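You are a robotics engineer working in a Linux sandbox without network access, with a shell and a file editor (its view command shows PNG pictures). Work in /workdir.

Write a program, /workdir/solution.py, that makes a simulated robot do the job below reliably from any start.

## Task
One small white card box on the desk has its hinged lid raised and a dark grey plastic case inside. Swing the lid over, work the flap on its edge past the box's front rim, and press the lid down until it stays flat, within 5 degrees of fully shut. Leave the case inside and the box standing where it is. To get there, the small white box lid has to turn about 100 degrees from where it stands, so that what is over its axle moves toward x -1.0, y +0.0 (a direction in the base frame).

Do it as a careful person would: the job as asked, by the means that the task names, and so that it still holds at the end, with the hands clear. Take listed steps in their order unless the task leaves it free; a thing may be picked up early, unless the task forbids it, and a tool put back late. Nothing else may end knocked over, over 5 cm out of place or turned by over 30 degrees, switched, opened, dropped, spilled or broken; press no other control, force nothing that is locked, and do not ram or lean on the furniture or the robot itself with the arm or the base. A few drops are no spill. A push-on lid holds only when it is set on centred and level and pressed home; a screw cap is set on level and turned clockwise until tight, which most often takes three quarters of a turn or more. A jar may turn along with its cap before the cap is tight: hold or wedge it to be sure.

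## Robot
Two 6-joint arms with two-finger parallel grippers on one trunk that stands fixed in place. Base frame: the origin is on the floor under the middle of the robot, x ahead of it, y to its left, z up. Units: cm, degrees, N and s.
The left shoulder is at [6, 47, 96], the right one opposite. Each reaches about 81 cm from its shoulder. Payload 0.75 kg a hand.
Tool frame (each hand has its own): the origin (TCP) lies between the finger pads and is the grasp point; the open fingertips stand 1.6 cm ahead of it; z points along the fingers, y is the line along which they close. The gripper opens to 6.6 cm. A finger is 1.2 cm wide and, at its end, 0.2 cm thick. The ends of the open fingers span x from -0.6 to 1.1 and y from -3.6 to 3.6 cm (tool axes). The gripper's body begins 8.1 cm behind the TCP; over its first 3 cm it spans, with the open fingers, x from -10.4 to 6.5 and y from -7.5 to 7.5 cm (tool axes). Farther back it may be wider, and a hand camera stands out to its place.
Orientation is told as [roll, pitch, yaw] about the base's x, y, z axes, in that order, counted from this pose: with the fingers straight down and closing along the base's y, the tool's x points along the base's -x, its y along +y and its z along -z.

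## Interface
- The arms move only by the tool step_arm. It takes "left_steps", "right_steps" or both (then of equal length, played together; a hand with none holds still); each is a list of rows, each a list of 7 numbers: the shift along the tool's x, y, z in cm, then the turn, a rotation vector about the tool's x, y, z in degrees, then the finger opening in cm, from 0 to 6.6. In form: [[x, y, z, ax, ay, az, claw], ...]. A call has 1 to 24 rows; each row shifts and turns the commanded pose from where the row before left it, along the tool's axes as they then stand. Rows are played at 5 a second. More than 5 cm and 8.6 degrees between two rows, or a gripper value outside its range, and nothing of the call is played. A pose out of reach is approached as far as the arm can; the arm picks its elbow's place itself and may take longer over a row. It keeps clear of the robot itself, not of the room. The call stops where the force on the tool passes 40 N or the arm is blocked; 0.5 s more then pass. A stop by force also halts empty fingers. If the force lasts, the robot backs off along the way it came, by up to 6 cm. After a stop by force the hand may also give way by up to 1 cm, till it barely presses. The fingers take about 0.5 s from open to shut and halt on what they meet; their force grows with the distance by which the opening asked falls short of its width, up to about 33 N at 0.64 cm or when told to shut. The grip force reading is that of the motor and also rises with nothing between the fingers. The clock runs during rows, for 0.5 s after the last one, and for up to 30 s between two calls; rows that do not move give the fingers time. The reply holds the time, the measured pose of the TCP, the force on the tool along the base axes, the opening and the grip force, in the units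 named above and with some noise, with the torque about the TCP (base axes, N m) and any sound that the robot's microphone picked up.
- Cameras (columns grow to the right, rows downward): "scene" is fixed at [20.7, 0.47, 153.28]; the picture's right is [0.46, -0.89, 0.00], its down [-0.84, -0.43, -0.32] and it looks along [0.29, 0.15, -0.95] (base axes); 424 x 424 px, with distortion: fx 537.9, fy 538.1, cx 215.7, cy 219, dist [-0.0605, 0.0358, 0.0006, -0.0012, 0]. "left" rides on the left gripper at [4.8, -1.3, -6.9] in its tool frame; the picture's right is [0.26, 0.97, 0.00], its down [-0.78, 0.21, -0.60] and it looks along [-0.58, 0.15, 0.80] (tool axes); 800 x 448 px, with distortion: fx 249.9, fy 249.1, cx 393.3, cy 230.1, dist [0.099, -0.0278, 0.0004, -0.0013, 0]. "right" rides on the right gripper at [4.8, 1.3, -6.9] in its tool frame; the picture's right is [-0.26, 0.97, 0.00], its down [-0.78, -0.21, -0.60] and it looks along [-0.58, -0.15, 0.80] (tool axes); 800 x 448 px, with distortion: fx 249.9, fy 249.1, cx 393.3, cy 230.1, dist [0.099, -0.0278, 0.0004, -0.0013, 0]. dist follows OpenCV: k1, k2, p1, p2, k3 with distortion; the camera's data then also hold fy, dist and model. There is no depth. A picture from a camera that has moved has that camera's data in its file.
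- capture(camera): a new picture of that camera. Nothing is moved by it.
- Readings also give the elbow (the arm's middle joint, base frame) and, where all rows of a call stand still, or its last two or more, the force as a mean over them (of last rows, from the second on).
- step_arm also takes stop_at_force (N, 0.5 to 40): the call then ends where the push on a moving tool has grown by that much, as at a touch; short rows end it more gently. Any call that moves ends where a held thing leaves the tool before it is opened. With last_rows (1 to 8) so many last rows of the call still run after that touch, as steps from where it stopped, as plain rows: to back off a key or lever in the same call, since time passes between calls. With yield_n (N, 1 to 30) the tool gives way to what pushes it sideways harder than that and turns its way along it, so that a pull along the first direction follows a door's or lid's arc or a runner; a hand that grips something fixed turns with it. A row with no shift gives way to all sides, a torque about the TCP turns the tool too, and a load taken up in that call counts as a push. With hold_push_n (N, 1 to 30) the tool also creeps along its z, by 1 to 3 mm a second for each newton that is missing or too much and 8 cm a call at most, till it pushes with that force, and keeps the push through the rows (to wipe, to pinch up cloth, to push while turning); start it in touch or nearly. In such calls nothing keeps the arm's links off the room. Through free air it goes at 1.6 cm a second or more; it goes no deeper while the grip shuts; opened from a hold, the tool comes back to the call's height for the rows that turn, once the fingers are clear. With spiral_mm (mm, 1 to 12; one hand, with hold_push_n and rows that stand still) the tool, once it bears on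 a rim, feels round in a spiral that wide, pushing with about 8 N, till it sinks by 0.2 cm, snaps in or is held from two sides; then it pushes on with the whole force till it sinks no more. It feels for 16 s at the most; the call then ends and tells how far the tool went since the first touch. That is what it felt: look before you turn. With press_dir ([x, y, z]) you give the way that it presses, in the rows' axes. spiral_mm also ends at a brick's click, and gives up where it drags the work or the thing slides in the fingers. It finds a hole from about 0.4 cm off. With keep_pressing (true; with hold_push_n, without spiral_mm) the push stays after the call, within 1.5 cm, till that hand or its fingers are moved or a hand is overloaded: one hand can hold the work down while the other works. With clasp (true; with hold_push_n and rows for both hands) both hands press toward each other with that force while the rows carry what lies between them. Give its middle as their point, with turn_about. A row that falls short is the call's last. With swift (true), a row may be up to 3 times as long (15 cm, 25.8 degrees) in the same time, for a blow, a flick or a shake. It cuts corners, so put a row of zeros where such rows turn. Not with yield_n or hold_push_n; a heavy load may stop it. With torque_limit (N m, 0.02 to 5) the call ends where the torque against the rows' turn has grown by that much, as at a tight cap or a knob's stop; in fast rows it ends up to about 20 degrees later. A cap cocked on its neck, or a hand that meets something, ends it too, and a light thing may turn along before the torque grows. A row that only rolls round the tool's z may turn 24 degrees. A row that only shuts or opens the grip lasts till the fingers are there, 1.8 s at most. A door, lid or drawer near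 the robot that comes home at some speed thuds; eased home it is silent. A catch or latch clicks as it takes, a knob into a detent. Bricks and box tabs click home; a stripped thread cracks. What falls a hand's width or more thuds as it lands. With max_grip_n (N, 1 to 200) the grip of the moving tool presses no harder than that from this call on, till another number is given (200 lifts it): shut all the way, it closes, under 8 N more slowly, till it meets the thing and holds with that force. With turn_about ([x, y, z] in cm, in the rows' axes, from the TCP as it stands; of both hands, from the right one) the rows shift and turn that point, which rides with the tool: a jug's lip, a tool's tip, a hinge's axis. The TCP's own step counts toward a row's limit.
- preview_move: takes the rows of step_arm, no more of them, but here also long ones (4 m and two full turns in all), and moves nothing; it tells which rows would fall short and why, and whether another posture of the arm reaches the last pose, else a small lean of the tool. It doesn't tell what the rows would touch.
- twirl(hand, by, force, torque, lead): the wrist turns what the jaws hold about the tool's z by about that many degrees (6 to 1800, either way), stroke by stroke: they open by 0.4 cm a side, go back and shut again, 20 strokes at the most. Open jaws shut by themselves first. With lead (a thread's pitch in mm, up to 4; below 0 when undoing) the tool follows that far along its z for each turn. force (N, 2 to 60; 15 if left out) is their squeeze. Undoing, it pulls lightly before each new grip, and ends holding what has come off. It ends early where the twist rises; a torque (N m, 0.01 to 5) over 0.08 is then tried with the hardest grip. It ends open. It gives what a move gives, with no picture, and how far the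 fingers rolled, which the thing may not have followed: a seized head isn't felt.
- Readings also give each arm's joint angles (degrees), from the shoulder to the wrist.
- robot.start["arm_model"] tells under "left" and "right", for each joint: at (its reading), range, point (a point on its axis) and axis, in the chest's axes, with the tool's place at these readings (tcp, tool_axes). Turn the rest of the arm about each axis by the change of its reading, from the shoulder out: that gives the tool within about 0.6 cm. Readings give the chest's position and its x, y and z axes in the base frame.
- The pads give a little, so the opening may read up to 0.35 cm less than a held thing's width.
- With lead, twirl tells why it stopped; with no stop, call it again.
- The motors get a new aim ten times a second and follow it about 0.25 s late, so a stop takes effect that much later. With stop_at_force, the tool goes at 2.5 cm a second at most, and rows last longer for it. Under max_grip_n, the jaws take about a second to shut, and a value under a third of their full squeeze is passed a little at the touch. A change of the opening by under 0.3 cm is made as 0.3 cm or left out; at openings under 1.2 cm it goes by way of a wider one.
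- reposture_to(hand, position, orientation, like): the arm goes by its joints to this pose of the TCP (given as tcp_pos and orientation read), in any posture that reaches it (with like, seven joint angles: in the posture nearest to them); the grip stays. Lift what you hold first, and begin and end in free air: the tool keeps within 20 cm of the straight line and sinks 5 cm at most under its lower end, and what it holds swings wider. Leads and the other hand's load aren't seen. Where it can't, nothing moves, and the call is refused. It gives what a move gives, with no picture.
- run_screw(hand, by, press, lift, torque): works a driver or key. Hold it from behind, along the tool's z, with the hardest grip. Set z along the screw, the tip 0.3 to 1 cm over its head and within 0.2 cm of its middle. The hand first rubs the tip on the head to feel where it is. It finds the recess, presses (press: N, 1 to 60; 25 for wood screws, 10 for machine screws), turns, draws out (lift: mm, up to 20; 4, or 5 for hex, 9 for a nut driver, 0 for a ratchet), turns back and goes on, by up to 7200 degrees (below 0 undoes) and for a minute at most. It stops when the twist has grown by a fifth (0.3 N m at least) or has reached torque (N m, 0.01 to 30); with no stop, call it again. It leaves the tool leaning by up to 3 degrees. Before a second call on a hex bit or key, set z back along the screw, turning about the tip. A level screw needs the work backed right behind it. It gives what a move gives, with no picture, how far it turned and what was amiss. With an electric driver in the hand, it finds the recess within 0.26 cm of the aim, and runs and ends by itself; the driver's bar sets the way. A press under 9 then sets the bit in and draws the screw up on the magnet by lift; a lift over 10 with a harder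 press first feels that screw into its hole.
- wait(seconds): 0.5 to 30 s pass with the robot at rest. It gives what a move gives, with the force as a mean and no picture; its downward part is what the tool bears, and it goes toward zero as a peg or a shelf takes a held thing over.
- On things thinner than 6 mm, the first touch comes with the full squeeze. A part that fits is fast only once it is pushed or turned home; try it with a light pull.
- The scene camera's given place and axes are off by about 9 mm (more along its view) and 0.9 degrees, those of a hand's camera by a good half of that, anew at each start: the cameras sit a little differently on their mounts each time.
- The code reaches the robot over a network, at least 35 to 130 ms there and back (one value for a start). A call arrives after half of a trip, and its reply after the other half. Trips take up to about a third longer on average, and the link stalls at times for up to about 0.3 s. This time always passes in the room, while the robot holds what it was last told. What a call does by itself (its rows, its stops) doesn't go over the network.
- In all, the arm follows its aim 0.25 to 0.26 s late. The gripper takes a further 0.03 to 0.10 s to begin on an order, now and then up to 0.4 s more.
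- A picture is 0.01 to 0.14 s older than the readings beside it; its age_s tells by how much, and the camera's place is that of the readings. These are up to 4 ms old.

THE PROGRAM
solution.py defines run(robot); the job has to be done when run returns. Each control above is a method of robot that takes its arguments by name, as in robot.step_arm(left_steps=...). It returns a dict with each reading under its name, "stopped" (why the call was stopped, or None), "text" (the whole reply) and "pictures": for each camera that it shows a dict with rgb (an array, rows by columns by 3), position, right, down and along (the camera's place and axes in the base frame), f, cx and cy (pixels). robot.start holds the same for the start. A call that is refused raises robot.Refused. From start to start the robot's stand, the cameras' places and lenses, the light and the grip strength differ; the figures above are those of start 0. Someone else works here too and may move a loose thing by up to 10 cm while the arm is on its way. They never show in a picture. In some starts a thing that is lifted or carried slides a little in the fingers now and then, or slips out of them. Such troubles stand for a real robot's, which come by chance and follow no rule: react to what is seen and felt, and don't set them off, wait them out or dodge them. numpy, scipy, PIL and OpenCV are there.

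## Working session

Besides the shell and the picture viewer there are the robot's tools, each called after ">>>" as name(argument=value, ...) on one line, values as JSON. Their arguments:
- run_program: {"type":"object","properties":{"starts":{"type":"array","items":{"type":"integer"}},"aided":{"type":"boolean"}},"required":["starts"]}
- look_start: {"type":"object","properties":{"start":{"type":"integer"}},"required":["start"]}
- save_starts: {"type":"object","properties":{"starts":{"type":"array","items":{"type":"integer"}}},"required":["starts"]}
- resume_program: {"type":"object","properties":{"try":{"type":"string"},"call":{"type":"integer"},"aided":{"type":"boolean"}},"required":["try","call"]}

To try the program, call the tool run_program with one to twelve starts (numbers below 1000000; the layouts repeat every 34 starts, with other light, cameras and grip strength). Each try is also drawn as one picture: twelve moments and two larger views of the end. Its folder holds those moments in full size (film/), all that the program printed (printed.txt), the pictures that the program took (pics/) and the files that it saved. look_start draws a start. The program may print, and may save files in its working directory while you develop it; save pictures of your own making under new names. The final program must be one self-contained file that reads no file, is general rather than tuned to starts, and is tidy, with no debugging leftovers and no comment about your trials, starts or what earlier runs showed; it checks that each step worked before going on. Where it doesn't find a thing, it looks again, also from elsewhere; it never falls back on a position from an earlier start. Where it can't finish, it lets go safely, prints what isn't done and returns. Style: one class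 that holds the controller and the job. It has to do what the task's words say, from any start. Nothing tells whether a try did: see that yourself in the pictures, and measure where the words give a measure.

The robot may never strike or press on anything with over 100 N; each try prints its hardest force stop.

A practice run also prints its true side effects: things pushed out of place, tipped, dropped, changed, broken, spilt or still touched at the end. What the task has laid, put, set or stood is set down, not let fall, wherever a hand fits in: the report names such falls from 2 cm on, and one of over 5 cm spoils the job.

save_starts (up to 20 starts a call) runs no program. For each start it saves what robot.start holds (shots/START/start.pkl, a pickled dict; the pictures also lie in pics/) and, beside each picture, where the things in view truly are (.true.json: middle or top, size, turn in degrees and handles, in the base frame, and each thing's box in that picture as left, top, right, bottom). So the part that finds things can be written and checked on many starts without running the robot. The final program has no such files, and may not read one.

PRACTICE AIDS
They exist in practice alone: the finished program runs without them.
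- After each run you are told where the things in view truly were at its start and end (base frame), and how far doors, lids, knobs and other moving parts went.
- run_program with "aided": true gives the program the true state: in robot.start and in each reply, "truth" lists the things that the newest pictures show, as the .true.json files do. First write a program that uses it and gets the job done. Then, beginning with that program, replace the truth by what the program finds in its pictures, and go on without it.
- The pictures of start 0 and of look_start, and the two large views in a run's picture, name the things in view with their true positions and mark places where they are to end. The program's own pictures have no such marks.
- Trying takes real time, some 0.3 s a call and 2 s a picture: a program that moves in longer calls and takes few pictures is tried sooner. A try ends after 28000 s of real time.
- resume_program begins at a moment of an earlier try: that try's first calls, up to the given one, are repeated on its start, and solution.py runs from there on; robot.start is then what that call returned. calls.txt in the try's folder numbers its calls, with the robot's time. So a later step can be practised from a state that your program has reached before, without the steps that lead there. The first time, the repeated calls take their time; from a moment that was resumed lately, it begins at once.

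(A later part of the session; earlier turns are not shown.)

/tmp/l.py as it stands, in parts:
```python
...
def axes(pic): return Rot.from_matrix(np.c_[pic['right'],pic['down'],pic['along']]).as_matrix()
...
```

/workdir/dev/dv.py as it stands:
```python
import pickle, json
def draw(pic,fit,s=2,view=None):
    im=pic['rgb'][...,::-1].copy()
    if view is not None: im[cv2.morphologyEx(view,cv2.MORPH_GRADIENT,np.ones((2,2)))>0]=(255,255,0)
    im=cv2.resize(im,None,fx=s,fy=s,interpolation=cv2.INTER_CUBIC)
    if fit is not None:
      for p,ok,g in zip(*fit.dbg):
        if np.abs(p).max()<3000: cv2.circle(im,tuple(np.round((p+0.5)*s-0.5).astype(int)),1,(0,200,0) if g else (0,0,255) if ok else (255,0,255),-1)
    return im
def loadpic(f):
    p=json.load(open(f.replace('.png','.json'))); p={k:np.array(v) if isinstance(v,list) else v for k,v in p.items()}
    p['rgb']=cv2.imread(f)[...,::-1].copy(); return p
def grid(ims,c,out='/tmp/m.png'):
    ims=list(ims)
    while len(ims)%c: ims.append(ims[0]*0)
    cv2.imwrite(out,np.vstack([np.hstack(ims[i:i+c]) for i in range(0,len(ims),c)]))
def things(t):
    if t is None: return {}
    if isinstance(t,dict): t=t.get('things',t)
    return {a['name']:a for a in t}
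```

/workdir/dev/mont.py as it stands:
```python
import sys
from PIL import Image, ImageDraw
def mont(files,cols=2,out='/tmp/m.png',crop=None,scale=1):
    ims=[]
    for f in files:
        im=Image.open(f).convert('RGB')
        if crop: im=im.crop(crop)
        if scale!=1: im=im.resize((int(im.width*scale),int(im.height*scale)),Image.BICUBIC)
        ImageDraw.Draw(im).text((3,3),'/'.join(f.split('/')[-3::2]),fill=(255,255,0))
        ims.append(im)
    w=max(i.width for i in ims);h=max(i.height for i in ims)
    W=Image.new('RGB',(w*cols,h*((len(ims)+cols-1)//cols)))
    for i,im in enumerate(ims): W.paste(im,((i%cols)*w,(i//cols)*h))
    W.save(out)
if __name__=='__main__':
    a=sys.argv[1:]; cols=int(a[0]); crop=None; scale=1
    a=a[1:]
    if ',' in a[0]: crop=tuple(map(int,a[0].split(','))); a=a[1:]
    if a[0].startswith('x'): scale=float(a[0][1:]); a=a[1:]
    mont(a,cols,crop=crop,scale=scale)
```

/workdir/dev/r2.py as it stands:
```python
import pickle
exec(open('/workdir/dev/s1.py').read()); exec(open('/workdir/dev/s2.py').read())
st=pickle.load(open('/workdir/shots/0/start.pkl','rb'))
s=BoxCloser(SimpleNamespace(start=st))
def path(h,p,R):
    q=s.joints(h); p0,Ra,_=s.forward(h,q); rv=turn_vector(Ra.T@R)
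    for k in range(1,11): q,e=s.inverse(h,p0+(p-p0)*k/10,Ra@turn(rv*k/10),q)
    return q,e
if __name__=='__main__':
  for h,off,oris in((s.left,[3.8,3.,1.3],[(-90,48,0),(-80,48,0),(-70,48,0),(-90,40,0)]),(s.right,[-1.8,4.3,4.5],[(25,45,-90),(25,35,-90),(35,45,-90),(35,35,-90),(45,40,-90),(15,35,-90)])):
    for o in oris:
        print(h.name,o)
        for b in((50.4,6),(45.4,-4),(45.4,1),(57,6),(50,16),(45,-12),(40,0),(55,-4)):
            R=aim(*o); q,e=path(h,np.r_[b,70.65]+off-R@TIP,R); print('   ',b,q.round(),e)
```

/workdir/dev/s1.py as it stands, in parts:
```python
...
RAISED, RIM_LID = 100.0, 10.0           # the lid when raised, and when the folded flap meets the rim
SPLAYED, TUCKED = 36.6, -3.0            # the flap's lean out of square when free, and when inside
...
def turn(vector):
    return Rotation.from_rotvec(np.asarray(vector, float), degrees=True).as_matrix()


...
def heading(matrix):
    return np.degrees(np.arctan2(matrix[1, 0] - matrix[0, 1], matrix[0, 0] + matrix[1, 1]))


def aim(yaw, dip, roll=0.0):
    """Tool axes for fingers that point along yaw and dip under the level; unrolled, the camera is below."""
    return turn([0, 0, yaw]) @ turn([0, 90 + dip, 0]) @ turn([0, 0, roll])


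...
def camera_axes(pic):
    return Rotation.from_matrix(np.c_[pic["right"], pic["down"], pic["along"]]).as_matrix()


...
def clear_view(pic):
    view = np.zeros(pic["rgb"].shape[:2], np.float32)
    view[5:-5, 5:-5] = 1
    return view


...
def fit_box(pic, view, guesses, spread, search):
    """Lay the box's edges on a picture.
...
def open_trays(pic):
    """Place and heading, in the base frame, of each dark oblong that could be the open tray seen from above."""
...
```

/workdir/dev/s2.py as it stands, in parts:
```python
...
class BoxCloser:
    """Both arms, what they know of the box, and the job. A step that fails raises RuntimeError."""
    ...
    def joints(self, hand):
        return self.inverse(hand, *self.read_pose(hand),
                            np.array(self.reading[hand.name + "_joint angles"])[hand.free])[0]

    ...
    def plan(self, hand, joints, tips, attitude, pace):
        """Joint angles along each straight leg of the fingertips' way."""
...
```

```bash
cd /workdir; cat > dev/t3.py <<'EOF'
import sys,glob,os
exec(open(os.environ.get('S1','/workdir/dev/s1.py')).read()); exec(open('/workdir/dev/dv.py').read())
from multiprocessing import Pool
cv2.setNumThreads(1)
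def one(n):
    st=pickle.load(open(f'/workdir/shots/{n}/start.pkl','rb')); T=things(json.load(open(f'/workdir/shots/{n}/pics/000_scene.true.json')))
    c=np.array(T['small white box']['centre'])-[0,0,1.25]; out=f'{n:3d} {c.round(1)} yaw {T["small white box"].get("yaw")} '
    for cam in ('scene','left','right'):
      pic=st['pictures'][cam]; res=[]
      for place,yaw in open_trays(pic):
        frame = turn([0, 0, yaw])
        fit = SimpleNamespace(eye=(pic["position"] - place) @ frame, axes=frame.T @ camera_axes(pic))
        for _ in range(2):
            fit = fit_box(pic, clear_view(pic), [(fit.eye, fit.axes, RAISED, SPLAYED)],[2, 2, 4, 1, 1, 5, 8, 1], 8)
        f=fit
        Q=camera_axes(pic)@f.axes.T; o=pic['position']-Q@f.eye
        res.append((round(f.hits.sum()/max(200,f.shown.sum()),2),(o-c).round(1).tolist(),round(heading(Q))))
      out+=f'| {cam[0]} {max(res) if res else None} '
    return out
if __name__=='__main__':
    for o in Pool(2).map(one,list(map(int,sys.argv[1:]))): print(o)
EOF
python3 dev/t3.py $(seq 20 93) | sed 's/np.float64//g'
```

```text
 20 [45.4  1.  70.6] yaw -90.0 | s ((0.83), [0.1, -0.2, 1.0], 0) | l ((0.7), [-0.8, -0.3, 0.1], -3) | r None 
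 21 [45.4 -4.  70.6] yaw -90.0 | s ((0.89), [0.2, -0.1, 0.6], 0) | l ((0.12), [-8.3, 18.0, -7.3], -89) | r ((0.84), [1.2, -1.2, -0.9], 2) 
 22 [45.4  1.  70.6] yaw -90.0 | s ((0.89), [0.2, 1.1, 0.6], 1) | l ((0.33), [-8.9, 17.9, -5.5], -85) | r ((0.22), [-0.3, 23.3, -10.7], 94) 
 23 [45.4 -4.  70.6] yaw -90.0 | s ((0.95), [-0.3, 0.7, 0.4], 0) | l ((0.18), [-7.4, 19.4, -9.2], 89) | r ((0.87), [1.3, 3.0, 0.7], -4) 
 24 [45.4  1.  70.6] yaw -90.0 | s ((0.84), [1.7, 0.9, 0.3], 0) | l None | r None 
 25 [45.4 -4.  70.6] yaw -90.0 | s ((0.88), [-0.4, 1.5, -2.2], 0) | l ((0.76), [-0.5, -0.2, 0.3], 0) | r ((0.78), [-0.3, -1.4, -0.8], 2) 
 26 [45.4  1.  70.6] yaw -90.0 | s ((0.93), [-0.1, 1.5, 0.4], 0) | l ((0.86), [1.5, -0.8, 0.7], 2) | r ((0.69), [0.6, 1.0, 1.1], -3) 
 27 [45.4  1.  70.6] yaw -90.0 | s ((0.88), [0.2, -0.6, 1.5], 0) | l None | r ((0.74), [-0.5, 0.2, -0.1], -2) 
 28 [45.4  1.  70.6] yaw -90.0 | s ((0.95), [0.6, 0.1, -0.7], 0) | l ((0.34), [-6.3, 19.8, -8.8], 90) | r None 
 29 [45.4  1.  70.6] yaw -90.0 | s ((0.87), [0.5, -0.4, -0.9], 0) | l ((0.78), [1.0, 1.0, -1.1], 3) | r None 
 30 [45.4  1.  70.6] yaw -90.0 | s ((0.91), [-1.2, -0.5, 0.4], 1) | l ((0.39), [-10.1, 18.5, -14.3], -89) | r ((0.18), [-4.5, 25.1, -10.6], 93) 
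 31 [45.4  1.  70.6] yaw -90.0 | s ((0.93), [-0.8, -0.9, 1.5], 0) | l ((0.7), [-2.1, -1.9, 2.0], 0) | r None 
 32 [45.4  1.  70.6] yaw -90.0 | s ((0.87), [-0.9, -0.0, -0.4], 0) | l ((0.77), [-1.6, 1.0, -1.6], -4) | r ((0.75), [-1.2, 1.1, -0.0], -1) 
 33 [45.4  1.  70.6] yaw -90.0 | s ((0.88), [0.8, 2.0, 0.9], 1) | l ((0.9), [-2.7, -1.7, 0.6], -4) | r ((0.18), [-4.0, 25.5, -11.0], -90) 
 34 [50.4  6.  70.6] yaw -90.0 | s ((0.96), [1.1, -0.1, -1.0], -1) | l ((0.26), [-4.8, 16.1, -8.2], 90) | r ((0.09), [-5.7, 25.2, -13.0], 81) 
 35 [45.4 -4.  70.6] yaw -90.0 | s ((0.94), [-1.1, 0.2, 1.5], 1) | l ((0.37), [-5.1, 19.4, -10.1], -90) | r ((0.93), [-1.0, 0.6, -0.5], -1) 
 36 [45.4  1.  70.6] yaw -90.0 | s ((0.86), [1.7, -0.6, 0.3], 0) | l ((0.37), [-7.0, 19.2, -14.1], 90) | r ((0.81), [0.9, -0.3, -0.8], -1) 
 37 [50.4  6.  70.6] yaw -90.0 | s ((0.84), [0.6, 0.1, -1.0], 0) | l ((0.72), [1.1, 0.7, -0.1], 2) | r ((0.0), [-3.9, 25.8, -14.0], -89) 
 38 [45.4 -4.  70.6] yaw -90.0 | s ((0.87), [0.8, -1.6, -0.6], 0) | l ((0.34), [-3.3, 19.4, -11.0], 89) | r ((0.97), [-0.2, -0.2, -0.4], -1) 
 39 [45.4  1.  70.6] yaw -90.0 | s ((0.76), [-0.7, 1.1, 1.8], 1) | l ((0.85), [0.9, 0.2, -1.0], 0) | r ((0.78), [0.8, 0.6, -0.7], 1) 
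 40 [50.4  6.  70.6] yaw -90.0 | s ((0.89), [-0.1, -1.5, -0.9], 0) | l ((0.47), [-6.5, 17.7, -8.9], -89) | r None 
 41 [45.4 -4.  70.6] yaw -90.0 | s ((0.96), [-0.0, -0.1, -0.7], -1) | l ((0.38), [-6.1, 17.4, -4.3], -88) | r ((0.87), [0.2, -1.5, -1.5], 1) 
 42 [45.4  1.  70.6] yaw -90.0 | s None | l ((0.67), [0.6, -1.8, 0.5], -2) | r ((0.9), [-0.6, -0.1, -0.1], 2) 
 43 [50.4  6.  70.6] yaw -90.0 | s ((0.96), [1.0, 0.6, -0.1], 1) | l ((0.3), [-5.1, 20.6, -7.7], 91) | r ((0.32), [-3.5, 22.7, -9.2], -89) 
 44 [45.4 -4.  70.6] yaw -90.0 | s ((0.66), [0.2, -0.4, -2.3], 0) | l None | r None 
 45 [45.4  1.  70.6] yaw -90.0 | s None | l ((0.9), [-1.9, 0.3, 0.6], -4) | r None 
 46 [50.4  6.  70.6] yaw -90.0 | s ((0.92), [0.3, 2.3, 0.6], 1) | l None | r None 
 47 [45.4 -4.  70.6] yaw -90.0 | s ((0.89), [-0.3, 1.5, -1.3], 0) | l ((0.18), [-8.4, 16.4, -10.1], -87) | r None 
 48 [45.4  1.  70.6] yaw -90.0 | s None | l ((0.33), [-7.4, 18.6, -15.6], 92) | r None 
 49 [45.4 -4.  70.6] yaw -90.0 | s ((0.94), [-0.1, -0.5, 1.9], 0) | l ((0.28), [-8.8, 19.6, -8.8], 90) | r None 
 50 [45.4  1.  70.6] yaw -90.0 | s ((0.86), [-0.3, 0.1, 1.3], 0) | l ((0.35), [-8.3, 19.6, -14.6], -81) | r None 
 51 [45.4 -4.  70.6] yaw -90.0 | s ((0.93), [0.8, 1.0, -1.5], 0) | l ((0.79), [-1.1, -0.7, 0.8], -5) | r ((0.74), [-0.1, -0.3, -1.3], 0) 
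 52 [45.4  1.  70.6] yaw -90.0 | s ((0.96), [1.6, 0.8, -0.2], 1) | l ((0.94), [-0.2, 0.2, -1.1], -1) | r ((0.26), [-6.0, 22.2, -15.8], -92) 
 53 [45.4 -4.  70.6] yaw -90.0 | s ((0.89), [0.9, -0.9, -0.5], 1) | l ((0.88), [-0.8, -0.1, -0.2], -3) | r ((0.8), [-1.2, -1.7, -0.3], 2) 
 54 [45.4  1.  70.6] yaw -90.0 | s ((0.97), [0.4, -0.0, 0.2], 0) | l ((0.33), [-4.4, 20.1, -11.5], 90) | r ((0.16), [-4.2, 22.1, -13.5], -92) 
 55 [45.4 -4.  70.6] yaw -90.0 | s ((0.86), [1.7, 0.7, -0.6], 1) | l None | r None 
 56 [45.4  1.  70.6] yaw -90.0 | s ((0.87), [0.5, 0.0, -0.8], 1) | l ((0.98), [-0.3, -0.1, 0.7], 3) | r ((0.2), [-0.2, 23.5, -12.6], 93) 
 57 [45.4 -4.  70.6] yaw -90.0 | s ((0.95), [-0.9, 1.0, -1.6], 2) | l ((0.83), [0.9, 1.6, -1.5], 0) | r ((0.94), [1.5, 2.5, 1.4], -5) 
 58 [45.4  1.  70.6] yaw -90.0 | s ((0.94), [-1.1, -1.1, 1.7], 0) | l None | r ((0.74), [1.9, 0.8, -0.4], -1) 
 59 [45.4 -4.  70.6] yaw -90.0 | s ((0.97), [0.5, -0.3, 2.9], 1) | l ((0.83), [-0.2, -0.1, -0.1], 0) | r ((0.77), [-1.2, -0.7, -0.5], 3) 
 60 [45.4  1.  70.6] yaw -90.0 | s ((0.94), [0.5, -0.1, 2.2], 1) | l ((0.8), [2.1, -0.1, -0.1], 1) | r ((0.01), [-6.9, 26.0, -10.6], 89) 
 61 [45.4  1.  70.6] yaw -90.0 | s ((0.87), [0.0, -1.4, 0.3], -1) | l ((0.44), [-6.2, 19.9, -13.8], -87) | r None 
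 62 [45.4  1.  70.6] yaw -90.0 | s ((0.87), [1.5, 0.1, 0.1], 1) | l ((0.15), [-10.1, 17.5, -7.4], -91) | r ((0.66), [-0.9, 0.9, -0.5], -3) 
 63 [45.4  1.  70.6] yaw -90.0 | s ((0.78), [1.1, -0.0, 0.8], 0) | l ((0.28), [-8.0, 19.6, -16.7], -83) | r ((0.8), [0.9, -1.9, -1.4], -1) 
 64 [45.4  1.  70.6] yaw -90.0 | s ((0.82), [0.8, -0.4, -0.7], 0) | l None | r ((0.01), [-6.0, 22.1, -9.2], 89) 
 65 [45.4  1.  70.6] yaw -90.0 | s ((0.97), [-0.8, 0.0, 0.2], 0) | l ((0.35), [-4.6, 19.1, -20.7], 94) | r None 
 66 [45.4  1.  70.6] yaw -90.0 | s ((0.88), [0.3, 0.2, 0.3], 0) | l ((0.34), [-6.5, 20.9, -15.8], 86) | r ((0.86), [-0.7, 1.5, 0.6], -1) 
 67 [45.4  1.  70.6] yaw -90.0 | s ((0.86), [-1.4, 1.5, -0.9], 1) | l ((0.88), [-3.7, -3.1, 1.6], -3) | r ((0.7), [0.8, 0.5, 0.2], 1) 
 68 [50.4  6.  70.6] yaw -90.0 | s ((0.95), [1.2, -1.0, 0.0], 0) | l ((0.66), [-0.4, -0.9, -0.6], -1) | r None 
 69 [45.4 -4.  70.6] yaw -90.0 | s ((0.91), [0.5, -0.1, 0.7], 0) | l ((0.44), [-7.2, 19.8, -11.3], -91) | r None 
 70 [45.4  1.  70.6] yaw -90.0 | s ((0.87), [-0.2, 0.6, -1.2], 1) | l ((0.45), [-7.0, 18.4, -11.5], 88) | r ((0.7), [0.6, -0.1, -0.8], -1) 
 71 [50.4  6.  70.6] yaw -90.0 | s ((0.84), [-0.3, -0.4, -1.4], 0) | l ((0.31), [-4.9, 21.3, -12.7], -89) | r None 
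 72 [45.4 -4.  70.6] yaw -90.0 | s ((0.91), [-0.1, 1.8, 1.2], 1) | l ((0.68), [0.5, -0.5, -1.1], -3) | r ((0.93), [-0.9, 0.1, 0.1], -1) 
 73 [45.4  1.  70.6] yaw -90.0 | s ((0.81), [-0.2, 0.0, -0.6], 0) | l ((0.9), [-0.5, 0.5, -0.5], 0) | r ((0.96), [0.2, 0.8, -0.6], 2) 
 74 [50.4  6.  70.6] yaw -90.0 | s ((0.85), [-1.0, 0.1, 1.4], 0) | l ((0.92), [0.9, -0.4, 0.9], 2) | r None 
 75 [45.4 -4.  70.6] yaw -90.0 | s ((0.9), [0.9, 0.1, -2.0], -1) | l ((0.51), [-4.6, 18.1, -12.2], -89) | r ((0.85), [0.3, 0.1, -0.1], 0) 
 76 [45.4  1.  70.6] yaw -90.0 | s ((0.81), [-0.2, 0.6, -3.8], 1) | l None | r ((0.95), [-0.7, 0.4, -0.4], 3) 
 77 [50.4  6.  70.6] yaw -90.0 | s ((0.82), [0.5, 1.0, 0.8], 1) | l ((0.37), [-4.5, 19.6, -11.1], 89) | r ((0.0), [-4.5, 27.0, -11.6], -85) 
 78 [45.4 -4.  70.6] yaw -90.0 | s ((0.94), [0.0, -0.4, 0.5], 1) | l ((0.35), [-3.8, 21.2, -7.9], 86) | r ((0.71), [-0.4, 1.8, 0.7], -2) 
 79 [45.4  1.  70.6] yaw -90.0 | s ((0.86), [-1.1, -0.6, -0.8], 2) | l ((0.94), [-1.5, 0.2, 0.2], -4) | r ((0.77), [-0.6, 0.4, -0.3], 0) 
 80 [50.4  6.  70.6] yaw -90.0 | s None | l ((0.21), [-2.6, 18.6, -11.6], -87) | r None 
 81 [45.4 -4.  70.6] yaw -90.0 | s ((0.89), [1.4, 1.8, 1.8], -1) | l ((0.66), [0.6, -0.4, 1.4], 4) | r ((0.71), [0.2, -1.0, -0.8], 3) 
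 82 [45.4  1.  70.6] yaw -90.0 | s ((0.9), [0.6, -0.6, -0.1], 0) | l ((0.9), [-1.3, -2.0, 0.5], 0) | r None 
 83 [45.4 -4.  70.6] yaw -90.0 | s ((0.95), [0.5, -0.5, -0.7], 1) | l ((0.79), [-1.9, -0.3, -0.8], -1) | r None 
 84 [45.4  1.  70.6] yaw -90.0 | s ((0.91), [0.3, -0.4, -0.3], 1) | l ((0.5), [-6.5, 19.2, -14.8], -87) | r ((0.79), [1.3, -1.2, -0.3], -2) 
 85 [45.4 -4.  70.6] yaw -90.0 | s ((0.97), [2.5, -0.7, -1.1], 0) | l ((0.34), [-3.3, 19.0, -10.1], 86) | r ((0.76), [-0.8, 0.6, -0.3], 0) 
 86 [45.4  1.  70.6] yaw -90.0 | s ((0.94), [0.3, -0.4, 0.5], 0) | l ((0.35), [-6.1, 19.9, -9.3], 92) | r None 
 87 [45.4 -4.  70.6] yaw -90.0 | s ((0.89), [-0.7, 1.1, -0.5], 0) | l ((0.66), [-2.0, -0.5, 0.2], -3) | r None 
 88 [45.4  1.  70.6] yaw -90.0 | s ((0.98), [-0.5, -0.4, -1.6], 0) | l ((0.87), [0.5, -0.2, -0.3], -3) | r ((0.72), [1.2, -1.9, -2.1], 2) 
 89 [45.4 -4.  70.6] yaw -90.0 | s ((0.82), [0.3, 0.2, -0.5], 0) | l ((0.4), [-5.5, 19.7, -9.4], -91) | r None 
 90 [45.4  1.  70.6] yaw -90.0 | s ((0.9), [0.5, 1.2, -0.5], 1) | l ((0.62), [-0.4, -0.2, -0.5], 3) | r ((0.15), [-2.1, 24.0, -11.0], 87) 
 91 [45.4 -4.  70.6] yaw -90.0 | s ((0.9), [2.3, -1.3, 0.0], 0) | l ((0.78), [1.0, 2.2, -1.8], -1) | r ((0.73), [1.3, 1.6, 0.3], -6) 
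 92 [45.4  1.  70.6] yaw -90.0 | s ((0.89), [-1.1, -1.0, 0.5], -1) | l ((0.67), [-0.3, -0.7, -1.8], 0) | r ((0.29), [-3.2, 23.6, -10.2], -88) 
 93 [45.4 -4.  70.6] yaw -90.0 | s ((0.88), [1.3, 1.1, 0.4], 1) | l ((0.71), [-0.7, -1.0, 0.3], 0) | r ((0.26), [-6.3, 24.8, -16.8], -91) 
```

```bash
cd /workdir; python3 dev/mont.py 3 shots/{42,45,48,80,44,76}/pics/000_scene.png
```

```text
(no output)
```

View /tmp/m.png

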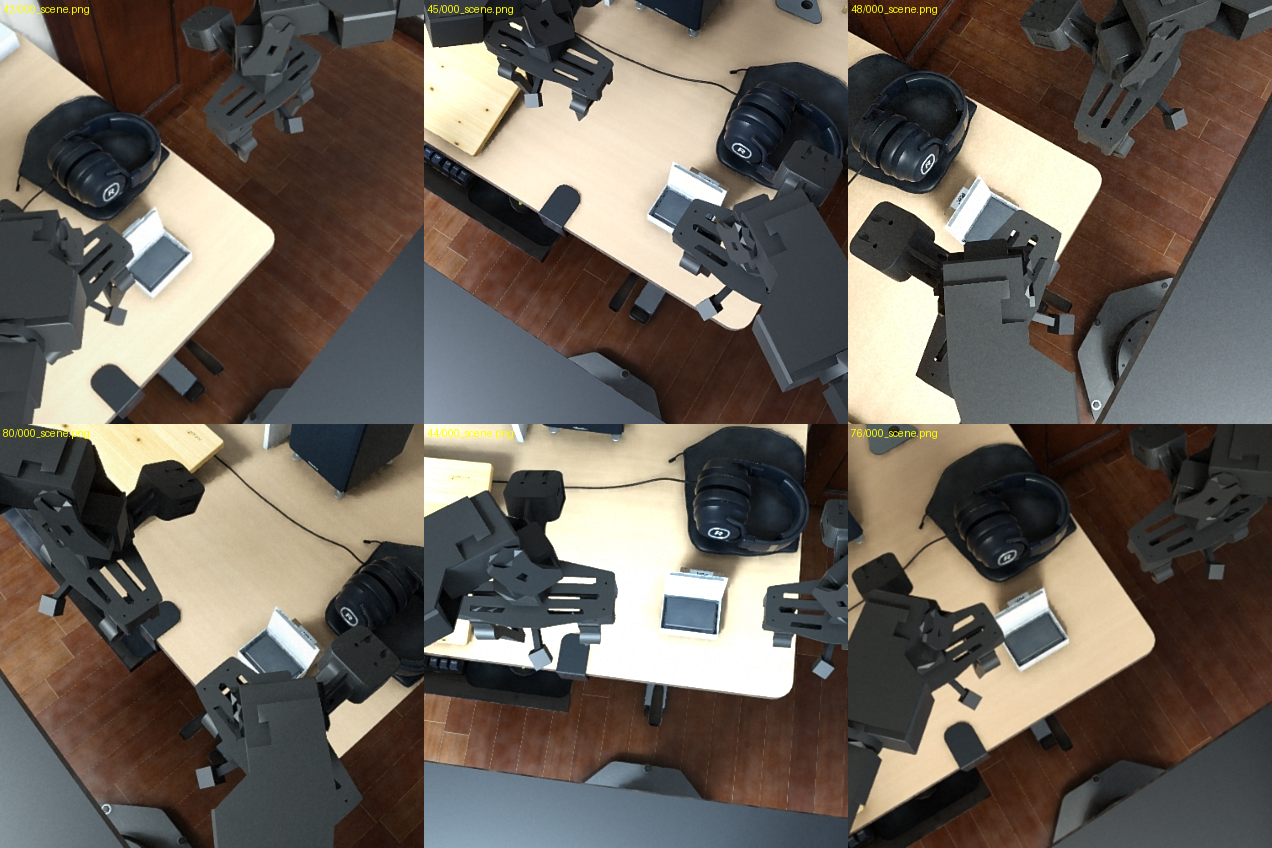

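```bash
cd /workdir; python3 - <<'EOF'
import pickle,json,numpy as np
exec(open('dev/dv.py').read())
A=[];seen={}
for n in range(94):
    st=pickle.load(open(f'shots/{n}/start.pkl','rb')); A.append(np.r_[st['left_tcp_pos'],st['right_tcp_pos'],st['left_orientation'],st['right_orientation'],st['pictures']['scene']['position'],st['chest position']])
    for c in ('scene','left','right'):
        for k,v in things(json.load(open(f'shots/{n}/pics/000_{c}.true.json'))).items():
            if n in (0,34,37,40,43,46,3,6,9,12): seen[k]=v
A=np.array(A); np.set_printoptions(precision=1,suppress=True,linewidth=200)
print(A.min(0)); print(A.max(0)); print(A[[42,45,48,80]])
for k,v in seen.items(): print(k,{a:b for a,b in v.items() if a in('centre','size','top','middle')})
EOF
```

```text
[ 31.7   7.7  91.9  31.9 -31.1  92.    0.2   0.3  -0.1  -0.7   0.2  -0.1  -1.2 -20.5 150.   -0.   -0.   96. ]
[ 44.2  30.2 103.   48.4  -7.9 103.    0.7   0.7   0.1  -0.2   0.7   0.2  40.4  26.8 189.6   0.    0.   96. ]
[[ 38.8  15.4  92.2  39.3 -14.1  96.4   0.5   0.6  -0.1  -0.4   0.4  -0.1  16.9  19.9 150.5   0.   -0.   96. ]
 [ 43.7  20.   92.8  33.5 -11.5  97.8   0.5   0.6   0.   -0.6   0.3   0.   18.2  -8.4 152.7  -0.   -0.   96. ]
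 [ 33.1  12.6 102.8  33.1 -12.6  99.8   0.6   0.4  -0.1  -0.6   0.3   0.   27.1  12.5 154.   -0.   -0.   96. ]
 [ 32.1  14.9 101.1  34.5  -7.9 100.    0.4   0.4   0.   -0.6   0.4   0.   24.7 -11.5 152.1   0.   -0.   96. ]]
small white box lid {'centre': [54.0, 6.1, 76.4]}
small white box tuck flap {'centre': [54.1, 6.1, 79.5]}
board case {'centre': [50.5, 6.0, 72.0], 'size': [8.0, 5.0, 1.8]}
small white box {'centre': [50.4, 6.0, 71.9], 'size': [9.2, 6.2, 2.5]}
brown camera box {'centre': [55.5, 5.1, 73.0], 'size': [6.8, 4.6, 2.8]}
brown camera box lid {'centre': [57.0, 5.1, 73.0]}
desk crank {'centre': [40.7, 9.6, 60.2]}
headphones {'centre': [69.6, -3.9, 74.4], 'size': [14.6, 14.5, 7.8]}
right ear cup {'centre': [66.7, 3.1, 75.6]}
computer mouse {'centre': [45.8, 35.5, 59.0], 'size': [6.7, 12.4, 3.9]}
left ear cup {'centre': [72.5, 3.1, 75.6]}
mouse mat {'centre': [48.9, 35.4, 56.9], 'size': [19.9, 25.0, 0.3]}
headphone pouch {'centre': [74.5, 0.8, 71.2], 'size': [24.0, 25.0, 1.2]}
right speaker grille {'centre': [81.1, 28.3, 84.9], 'size': [14.3, 1.2, 23.1]}
right key {'centre': [39.6, 47.0, 59.3]}
Up key {'centre': [41.5, 48.9, 59.4]}
wooden writing slope {'centre': [55.7, 62.4, 74.1], 'size': [42.9, 29.7, 6.7]}
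right clamp knob {'centre': [42.7, 23.7, 63.7]}
down key {'centre': [39.6, 48.9, 59.3]}
left key {'centre': [39.6, 50.8, 59.3]}
right ctrl key {'centre': [39.6, 53.4, 59.3]}
```

View /workdir/runs/020_start12/film.png

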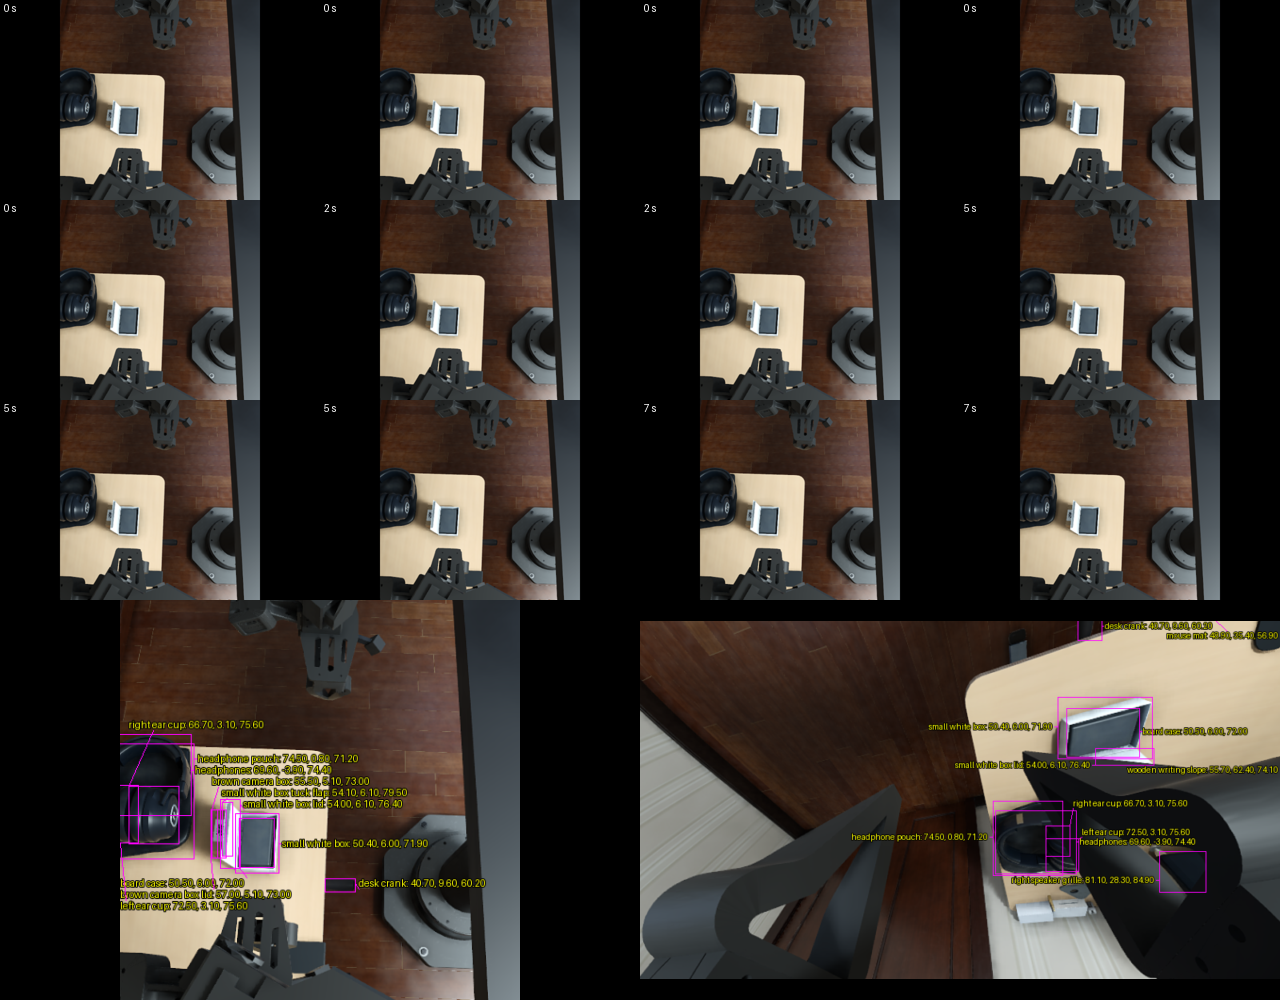

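```bash
cd /workdir; cat dev/r4.py; cat runs/019_start9/log.txt | cut -c1-170 | head -120
```

```text
exec(open('/workdir/dev/r2.py').read().split("if __name__")[0])
h=s.left
for b in((50.4,6),(45.4,-4),(45.4,1)):
    print(b)
    for yaw in(-90,-95,-100,-105,-110):
        row=[]
        for dip in(40,44,48,55,62):
            R=aim(yaw,dip); q,e=path(h,np.r_[b,70.65]+[4.2,3.3,1.5]-R@TIP,R)
            row.append('%4.0f %4.0f %4.0f %s'%(q[1],q[2],q[4],' ' if e else 'X'))
        print('  ',yaw,' |'.join(row))
for o in[(-90,48,0),(-100,48,0),(-100,48,10),(-100,48,-10),(-95,48,15),(-95,48,-15),(-90,48,25),(-90,48,-25)]:
    R=aim(*o); sy=-np.sign(R[0,1]); n=R@[0,sy*np.cos(.39),np.sin(.39)]
    print(o,'normal',n.round(2),'block',([3.9,3.5,1.7]+R@[-9,0,-11]).round(1),'cam',([3.9,3.5,1.7]+R@[4.8,-1.3,-8.4]).round(1))
== take_posts
scene True [51.2  5.7 67.5] -0.6 TRUE [50.4, 6.0, 71.9] -90.0 lid 99.6 splay 36.6
t=5.0 r -> [-9. -3. 12.] err [0.04 0.1  0.44]   
t=8.8 l -> [ 1. 16. 12.] err [-0.1  -0.09  0.2 ]   
t=10.4 r -> [-8.  -3.5 11.5] err [-0.05 -0.02  0.13]   
  #2 r ok  lid 96.8 sp 26 [142  75  27] [188  96  41] at [-7.06 -5.32  8.12] d [ 1.04 -1.16 -3.15]  skew [1.3 0.5 2.9] TRUE [50.4, 6.0, 71.9] -90.0 lid 99.6 splay 36.6
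t=12.6 r -> [-8.  -3.5  6.5] err [-0.04 -0.17 -0.1 ]   
t=14.5 l -> [-4.3  9.5 11.5] err [-0.02  0.1  -0.3 ]   
  #4 l ok  lid 96.7 sp 26 [132  43   0] [188  45   5] at [-4.13 11.33 10.22] d [ 0.19  1.74 -0.99]  skew [-1.9  1.4 -4.6] TRUE [50.4, 6.0, 71.9] -90.0 lid 99.6 splay 36.6
t=17.2 l -> [-4.3  9.5  6.5] err [0.27 0.02 0.02]   
== survey
  #6 r ok  lid 100.0 sp 21 [149  13  11] [169  30  42] at [-8.28 -4.53  5.93] d [-0.02 -0.17  0.1 ]  skew [2.3 1.  3.6] TRUE [50.4, 6.0, 71.9] -90.0 lid 99.6 splay 36.6
  #7 r ok  lid 100.3 sp 15 [159  13   9] [168  30  42] at [-8.23 -4.5   5.87] d [ 0.05  0.03 -0.06]  skew [2.4 0.7 3.5] TRUE [50.4, 6.0, 71.9] -90.0 lid 99.6 splay 36.6
  #9 l ok  lid 100.6 sp 15 [128  12   0] [144  12   0] at [-2.54  7.62  4.64] d [ 1.49 -1.9  -1.88]  skew [ 2.   0.4 -1.8] TRUE [50.4, 6.0, 71.9] -90.0 lid 99.6 splay 36.
== swing_lid
t=22.9 l -> [6.01 8.5  6.99] err [-0.05 -0.04 -0.05]   
  #10 l ok  lid 100.7 sp 37 [132  14   0] [180  16   0] at [5.71 7.93 7.36] d [-0.11 -0.18  0.09]  skew [ 2.4 -0.3 -0.9] TRUE [50.4, 6.0, 71.9] -90.0 lid 99.6 splay 36.6
t=24.9 l -> [6.21 3.   7.34] err [ 0.12  0.17 -0.04]   
t=29.5 l -> [-0.96  3.    5.88] err [-0.04  0.16 -0.21]   
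  #11 r ok  lid 34.0 sp 35 [133  80  41] [141  84  44] at [-7.99 -4.41  5.27] d [ 0.43  0.18 -0.28]  skew [ 0.5 -0.8  2.5] TRUE [50.4, 6.0, 71.9] -90.0 lid 33.4 splay 36.
t=31.8 l -> [-1.68  2.82  4.97] err [-0.02  0.16 -0.19]   
  #12 r ok  lid 18.8 sp 34 [125  88  36] [126  94  40] at [-7.96 -4.5   5.23] d [ 0.04 -0.09 -0.  ]  skew [-0.2 -0.9  2. ] TRUE [50.4, 6.0, 71.9] -90.0 lid 18.6 splay 36.
t=33.5 l -> [-1.7   3.78  6.28] err [ 0.01  0.03 -0.01]   
== back_box
t=35.0 l -> [4.5 7.  6.5] err [-0.11  0.14 -0.04]   
  #13 l ok  lid 20.4 sp 35 [80 58  5] [128  58   7] at [4.67 8.1  6.89] d [0.28 0.96 0.43]  skew [ 2.6 -0.2 -3.5] TRUE [50.4, 6.0, 71.9] -90.0 lid 18.3 splay 36.9
t=37.6 l -> [4.4 3.5 1.9] err [ 0.11 -0.15 -0.14]   
  #14 r ok  lid 18.4 sp 35 [125  87  36] [127  94  39] at [-7.96 -4.51  5.15] d [ 0.01  0.02 -0.03]  skew [-0. -1.  2.] TRUE [50.4, 6.0, 71.9] -90.0 lid 18.3 splay 36.9
corner [52.426 11.963 72.356]
t=39.7 l -> [4.  3.5 1.9] err [ 0.04  0.12 -0.25]   
  #15 r ok  lid 18.4 sp 34 [124  81  33] [125  91  36] at [-7.99 -4.21  5.14] d [-0.02  0.29  0.03]  skew [-0.  -1.1  4.4] TRUE [50.2, 6.1, 71.9] -87.0 lid 18.3 splay 36.
corner [52.073 12.113 72.339]
== tuck_flap
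t=42.1 r -> [-5.5  0.5  5.5] err [ 0.03 -0.17 -0.14]   ('L', array([4.01, 3.59, 1.7 ]))
  #16 r ok  lid 18.2 sp 36 [80 50 31] [81 50 31] at [-5.23  0.21  5.28] d [ 0.24 -0.12 -0.09]  skew [ 0.  -1.3  4.4] TRUE [50.2, 6.1, 71.9] -87.0 lid 18.3 splay 36.9
t=44.1 r -> [-4.23  2.6   4.6 ] err [ 0.03 -0.07 -0.1 ]   ('L', array([3.99, 3.55, 1.75]))
  #17 r ok  lid 18.4 sp 36 [60 42 28] [64 42 28] at [-4.04  2.55  4.47] d [ 0.16  0.03 -0.03] s 1.27 o 0.92 skew [-0.1 -1.5  4.2] TRUE [50.2, 6.1, 71.9] -87.0 lid 18.3 sp
t=45.3 r -> [-3.37  3.15  4.32] err [ 0.08 -0.11 -0.15]   ('L', array([3.99, 3.54, 1.78]))
  #18 r ok  lid 18.7 sp 35 [55 39 23] [59 39 23] at [-3.28  3.06  4.17] d [0.02 0.01 0.  ] s 0.83 o 0.23 skew [ 0.  -1.7  4.1] TRUE [50.2, 6.1, 71.9] -87.0 lid 18.3 splay
t=47.9 r -> [-2.76  3.3   4.12] err [0.01 0.13 0.01]   ('L', array([4.02, 3.56, 1.85]))
  #19 r ok  lid 19.1 sp 11 [56 36 22] [58 40 22] at [-2.77  3.4   4.08] d [-0.03 -0.04 -0.04] s 0.54 o 0.06 skew [ 0.2 -1.7  3.1] TRUE [50.2, 6.1, 71.9] -88.0 lid 18.1 sp
t=49.8 r -> [-2.45  3.3   3.94] err [-0.24  0.21 -0.13]   ('L', array([4.07, 3.59, 1.9 ]))
  #20 r ok  lid 15.1 sp 2 [55 39 21] [56 43 21] at [-2.76  3.38  3.81] d [-0.07 -0.13  0.01] s 0.35 o 0.09 skew [ 0.2 -1.8  2.4] TRUE [50.2, 6.2, 72.0] -89.0 lid 14.4 spl
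t=51.4 r -> [-2.35  3.3   3.91] err [-0.31  0.19 -0.18]   ('L', array([4.12, 3.57, 1.94]))
  #21 r ok  lid 14.9 sp -5 [52 37 21] [55 42 22] at [-2.74  3.42  3.71] d [-0.08 -0.07 -0.01] s 0.41 o 0.09 skew [ 0.2 -1.7  2.1] TRUE [50.3, 6.3, 72.0] -89.0 lid 14.0 sp
t=53.0 r -> [-2.26  3.3   3.88] err [-0.34  0.19 -0.15]   ('L', array([4.15, 3.58, 1.98]))
  #22 r ok  lid 16.2 sp -20 [55 37 22] [56 42 22] at [-2.6   3.46  3.74] d [-0.01 -0.03  0.01] s 0.49 o 0.09 skew [ 0.1 -1.5  1.9] TRUE [50.3, 6.3, 71.9] -89.0 lid 15.8 s
t=55.1 r -> [-2.38  3.3   3.46] err [-0.14  0.29  0.04]   ('L', array([4.2 , 3.61, 2.06]))
  #23 r ok  lid 13.1 sp -20 [48 50 19] [55 58 22] at [-2.63  3.36  3.53] d [-0.1  -0.23  0.03] s 0.39 o 0.05 skew [-0.  -1.5  1. ] TRUE [50.3, 6.4, 71.9] -90.0 lid 13.5 s
t=59.0 r -> [-2.64  3.3   2.81] err [ 0.08 -0.02 -0.1 ]   ('L', array([4.26, 3.59, 2.17]))
t=62.4 r -> [-3.9  2.9  3.6] err [ 0.   -0.09 -0.28]   ('L', array([4.19, 3.48, 2.24]))
t=63.9 l -> [4.3 8.  5. ] err [-0.14 -0.01 -0.24]   ('L', array([4.16, 7.99, 4.76]))
== return_to_posts
t=65.7 r -> [-8.  -3.5  6.5] err [-0.08  0.14  0.04]   
t=67.5 l -> [-4.3  9.5  6.5] err [ 0.06 -0.01  0.17]   
== survey
  #25 r ok  lid 6.2 sp -20 [82 79  0] [84 80  3] at [-8.49 -3.86  6.37] d [-0.33  0.23  0.16]  skew [ 0.3 -0.9  3.7] TRUE [50.5, 6.3, 71.9] -88.0 lid 5.7 splay -4.0
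  #26 r ok  lid 6.2 sp -20 [83 79  0] [84 80  3] at [-8.5  -3.87  6.37] d [-0. -0. -0.]  skew [ 0.3 -0.9  3.6] TRUE [50.5, 6.3, 71.9] -88.0 lid 5.7 splay -4.0
  #28 l ok  lid 5.8 sp -20 [113  91   0] [118 119   1] at [-4.45  8.62  6.16] d [-0.11 -0.88 -0.53]  skew [ 1.8  0.2 -1.1] TRUE [50.5, 6.3, 71.9] -88.0 lid 5.7 splay -4.0
  #31 r ok  lid 6.2 sp -3 [81 79  2] [81 80  4] at [-8.51 -3.87  6.39] d [-0.01 -0.    0.02]  skew [ 0.3 -0.9  3.6] TRUE [50.5, 6.3, 71.9] -88.0 lid 5.7 splay -4.0
== press_lid
t=75.1 r -> [-2.3  0.5  4.4] err [0.06 0.02 0.05]   
  #32 r ok  lid 5.0 sp -3 [35 68  0] [35 68  0] at [-2.07  0.28  4.29] d [ 0.17 -0.24 -0.16] s -1.20 o -0.63 skew [-0.  -1.2  2.8] TRUE [50.5, 6.3, 71.9] -88.0 lid 5.7 sp
t=77.2 r -> [-2.3  0.5  3.3] err [0.11 0.2  0.21]   
t=79.2 r -> [-2.3   0.5   3.05] err [0.1  0.23 0.15]   
  #33 r ok  lid 2.5 sp -3 [31 43  0] [31 43  0] at [-2.14  0.76  3.17] d [ 0.05  0.02 -0.03] s -0.31 o -0.62 skew [-0.  -1.2  2.9] TRUE [50.5, 6.3, 71.9] -88.0 lid 2.6 sp
t=81.1 r -> [-2.3   0.5   2.85] err [0.16 0.29 0.24]   
  #34 r ok  lid 1.9 sp -3 [30 43  0] [30 43  0] at [-2.13  0.8   3.12] d [0.02 0.01 0.03] s -0.31 o -0.64 skew [-0.  -1.2  2.9] TRUE [50.5, 6.3, 71.9] -89.0 lid 2.0 splay
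t=83.5 r -> [-2.3  0.5  2.7] err [0.14 0.32 0.3 ]   
  #35 r ok  lid 0.6 sp -3 [29 43  0] [29 43  0] at [-2.15  0.83  2.97] d [ 0.01  0.01 -0.03] s -0.29 o -0.62 skew [ 0.  -1.2  2.9] TRUE [50.5, 6.3, 71.9] -88.0 lid 0.5 sp
t=85.7 r -> [-2.6  0.4  4.2] err [ 0.02 -0.14 -0.22]   
== return_to_posts
t=87.4 r -> [-8.  -3.5  6.5] err [0.08 0.11 0.24]   
t=88.2 l -> [-4.3  9.5  6.5] err [0.01 0.04 0.13]   
== survey
  #37 r ok  lid -0.1 sp -3 [62 63  0] [62 63  0] at [-8.31 -3.67  6.38] d [-0.24  0.42  0.04]  skew [ 0.5 -0.4  4.2] TRUE [50.4, 6.3, 71.9] -88.0 lid -0.0 splay 0.2
  #38 r ok  lid -0.0 sp -3 [60 63  0] [62 63  0] at [-8.32 -3.68  6.4 ] d [-0.01 -0.02  0.02]  skew [ 0.4 -0.4  4.2] TRUE [50.4, 6.3, 71.9] -88.0 lid -0.0 splay 0.2
  #40 l ok  lid 2.1 sp -3 [ 70 100   0] [ 92 101   0] at [-3.84  9.7   6.72] d [0.49 0.13 0.07]  skew [ 2.4 -2.  -0.3] TRUE [50.4, 6.3, 71.9] -88.0 lid -0.0 splay 0.2
  #43 r ok  lid -0.0 sp -3 [61 63  0] [62 63  0] at [-8.33 -3.68  6.41] d [-0.01  0.01  0.01]  skew [ 0.4 -0.4  4.2] TRUE [50.4, 6.3, 71.9] -88.0 lid -0.0 splay 0.2
== withdraw
== withdraw
```

```bash
cd /workdir; cat dev/r2.py; cat > dev/r5.py <<'EOF'
import pickle,sys
exec(open('/workdir/dev/s1.py').read()); exec(open('/workdir/dev/s2.py').read())
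st=pickle.load(open('/workdir/shots/0/start.pkl','rb'))
s=BoxCloser(SimpleNamespace(start=st))
WAY={'right':[[-8,-3.5,11.5],[-8,-3.5,6.5],[-2.4,3.3,3.0]],'left':[[-1,10,12],[-4.3,9.5,6.5],[6.2,8.5,7],[6.2,3,7.3],[-1.7,3,5],[4.4,3.6,1.9]]}
def ok(h,b,gaze,stance):
    o=np.r_[b,70.65]
    try:
        j=s.plan(h,s.joints(h),[o+h.perch],gaze,3)[-1][-1]
    except RuntimeError: return 'P'
    try:
        L=s.plan(h,j,[o+w for w in WAY[h.name]],stance,3)
    except RuntimeError: return 'x'
    return '.'
if __name__=='__main__':
  for h,alts in((s.right,[aim(35,48,-90),aim(45,42,-90),aim(50,36,-90)]),(s.left,[aim(-96,48,13),aim(-85,48,13),aim(-72,45,13)])):
    print(h.name,'rows x 36..57, cols y 16..-14')
    for x in range(57,35,-3):
        print(x,'   '.join(''.join(ok(h,(x,y),h.gaze,a) for y in range(16,-15,-3)) for a in alts))
EOF
time python3 dev/r5.py
```

```text
import pickle
exec(open('/workdir/dev/s1.py').read()); exec(open('/workdir/dev/s2.py').read())
st=pickle.load(open('/workdir/shots/0/start.pkl','rb'))
s=BoxCloser(SimpleNamespace(start=st))
def path(h,p,R):
    q=s.joints(h); p0,Ra,_=s.forward(h,q); rv=turn_vector(Ra.T@R)
    for k in range(1,11): q,e=s.inverse(h,p0+(p-p0)*k/10,Ra@turn(rv*k/10),q)
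    return q,e
if __name__=='__main__':
  for h,off,oris in((s.left,[3.8,3.,1.3],[(-90,48,0),(-80,48,0),(-70,48,0),(-90,40,0)]),(s.right,[-1.8,4.3,4.5],[(25,45,-90),(25,35,-90),(35,45,-90),(35,35,-90),(45,40,-90),(15,35,-90)])):
    for o in oris:
        print(h.name,o)
        for b in((50.4,6),(45.4,-4),(45.4,1),(57,6),(50,16),(45,-12),(40,0),(55,-4)):
            R=aim(*o); q,e=path(h,np.r_[b,70.65]+off-R@TIP,R); print('   ',b,q.round(),e)
right rows x 36..57, cols y 16..-14
57 PPPxx.....x   PPPx....xxx   PPPx....xxx
54 PPxx.......   PPx....x..x   PPx.xxx...x
51 PPx........   PPx.....xx.   PP...xxxxx.
48 Pxx........   Px......xxx   Px....xxxxx
45 Px.........   Px.......xx   P......xxxx
42 xx.........   x.........x   x.......xxx
39 xx.........   x..........   ..........x
36 x..........   x..........   ...........
left rows x 36..57, cols y 16..-14
57 xxxxxxxxxPP   ...xxxxxxPP   .....xxxxPP
54 ...xxxxxxxx   .....xxxxxx   .......xxxx
51 .....xxxxxx   .......xxxx   ........xxx
48 .......xxxx   ........xxx   .........xx
45 ........xxx   .........xx   ..........x
42 .........xx   ..........x   ...........
39 ..........x   ...........   ...........
36 ...........   ...........   xxx........
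real	0m11.074s
user	0m11.226s
sys	0m0.048s
```

```bash
cd /workdir; cat > dev/r6.py <<'EOF'
exec(open('/workdir/dev/r5.py').read().split("if __name__")[0])
np.set_printoptions(precision=0,suppress=True,linewidth=200)
for h in (s.left,s.right):
  print(h.name,h.limits.T)
  for b in((50.4,6),(45.4,-4),(45.4,1)):
    o=np.r_[b,70.65]
    j=s.plan(h,s.joints(h),[o+h.perch],h.gaze,3)[-1][-1]
    L=s.plan(h,j,[o+w for w in WAY[h.name]],h.stance,3)
    print(b,j,*[l[-1] for l in L],sep='\n   ')
EOF
python3 dev/r6.py
```

```text
left [[-175. -104.    2. -175. -105. -175.]
 [ 175.   70.  178.  175.  126.  175.]]
(50.4, 6)
   [ 21.  33.  88.  27.  49. -75.]
   [  21.   38.   87.   51.   56. -119.]
   [  23.   41.   95.   59.   48. -129.]
   [  20.   57.   60.   48.   62. -113.]
   [  25.   62.   49.   46.   62. -104.]
   [  29.   50.   79.   56.   48. -118.]
   [  25.   64.   57.   50.   56. -112.]
(45.4, -4)
   [ 34.  33.  88.  24.  45. -61.]
   [  34.   38.   86.   54.   47. -110.]
   [  37.   42.   93.   64.   40. -121.]
   [  31.   56.   61.   49.   54. -105.]
   [ 36.  64.  45.  44.  56. -94.]
   [  41.   53.   73.   55.   42. -107.]
   [  36.   65.   53.   49.   49. -102.]
(45.4, 1)
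   [ 29.  29.  95.  27.  43. -69.]
   [  29.   34.   94.   55.   48. -117.]
   [  32.   38.  101.   66.   41. -129.]
   [  27.   52.   71.   51.   53. -113.]
   [  32.   57.   60.   48.   54. -104.]
   [  37.   48.   84.   60.   42. -117.]
   [  32.   59.   66.   54.   48. -112.]
right [[-175. -104.    2. -175. -105. -175.]
 [ 175.   70.  178.  175.  126.  175.]]
(50.4, 6)
   [ 60.  46.  63. -17.  51. -47.]
   [ 60.  39.  86. -47.  22. -26.]
   [ 60.  45.  86. -60.  19. -13.]
   [ 58.  66.  49. -33.  29. -43.]
(45.4, -4)
   [ 59.  27. 100. -23.  35. -40.]
   [ 58.  24. 116. -87.  15.  15.]
   [  58.   32.  116. -113.   17.   42.]
   [ 57.  47.  92. -84.  15.  11.]
(45.4, 1)
   [ 62.  33.  88. -22.  41. -39.]
   [ 62.  30. 105. -70.  19.  -1.]
   [ 62.  37. 105. -90.  18.  21.]
   [ 60.  53.  78. -61.  19. -12.]
```

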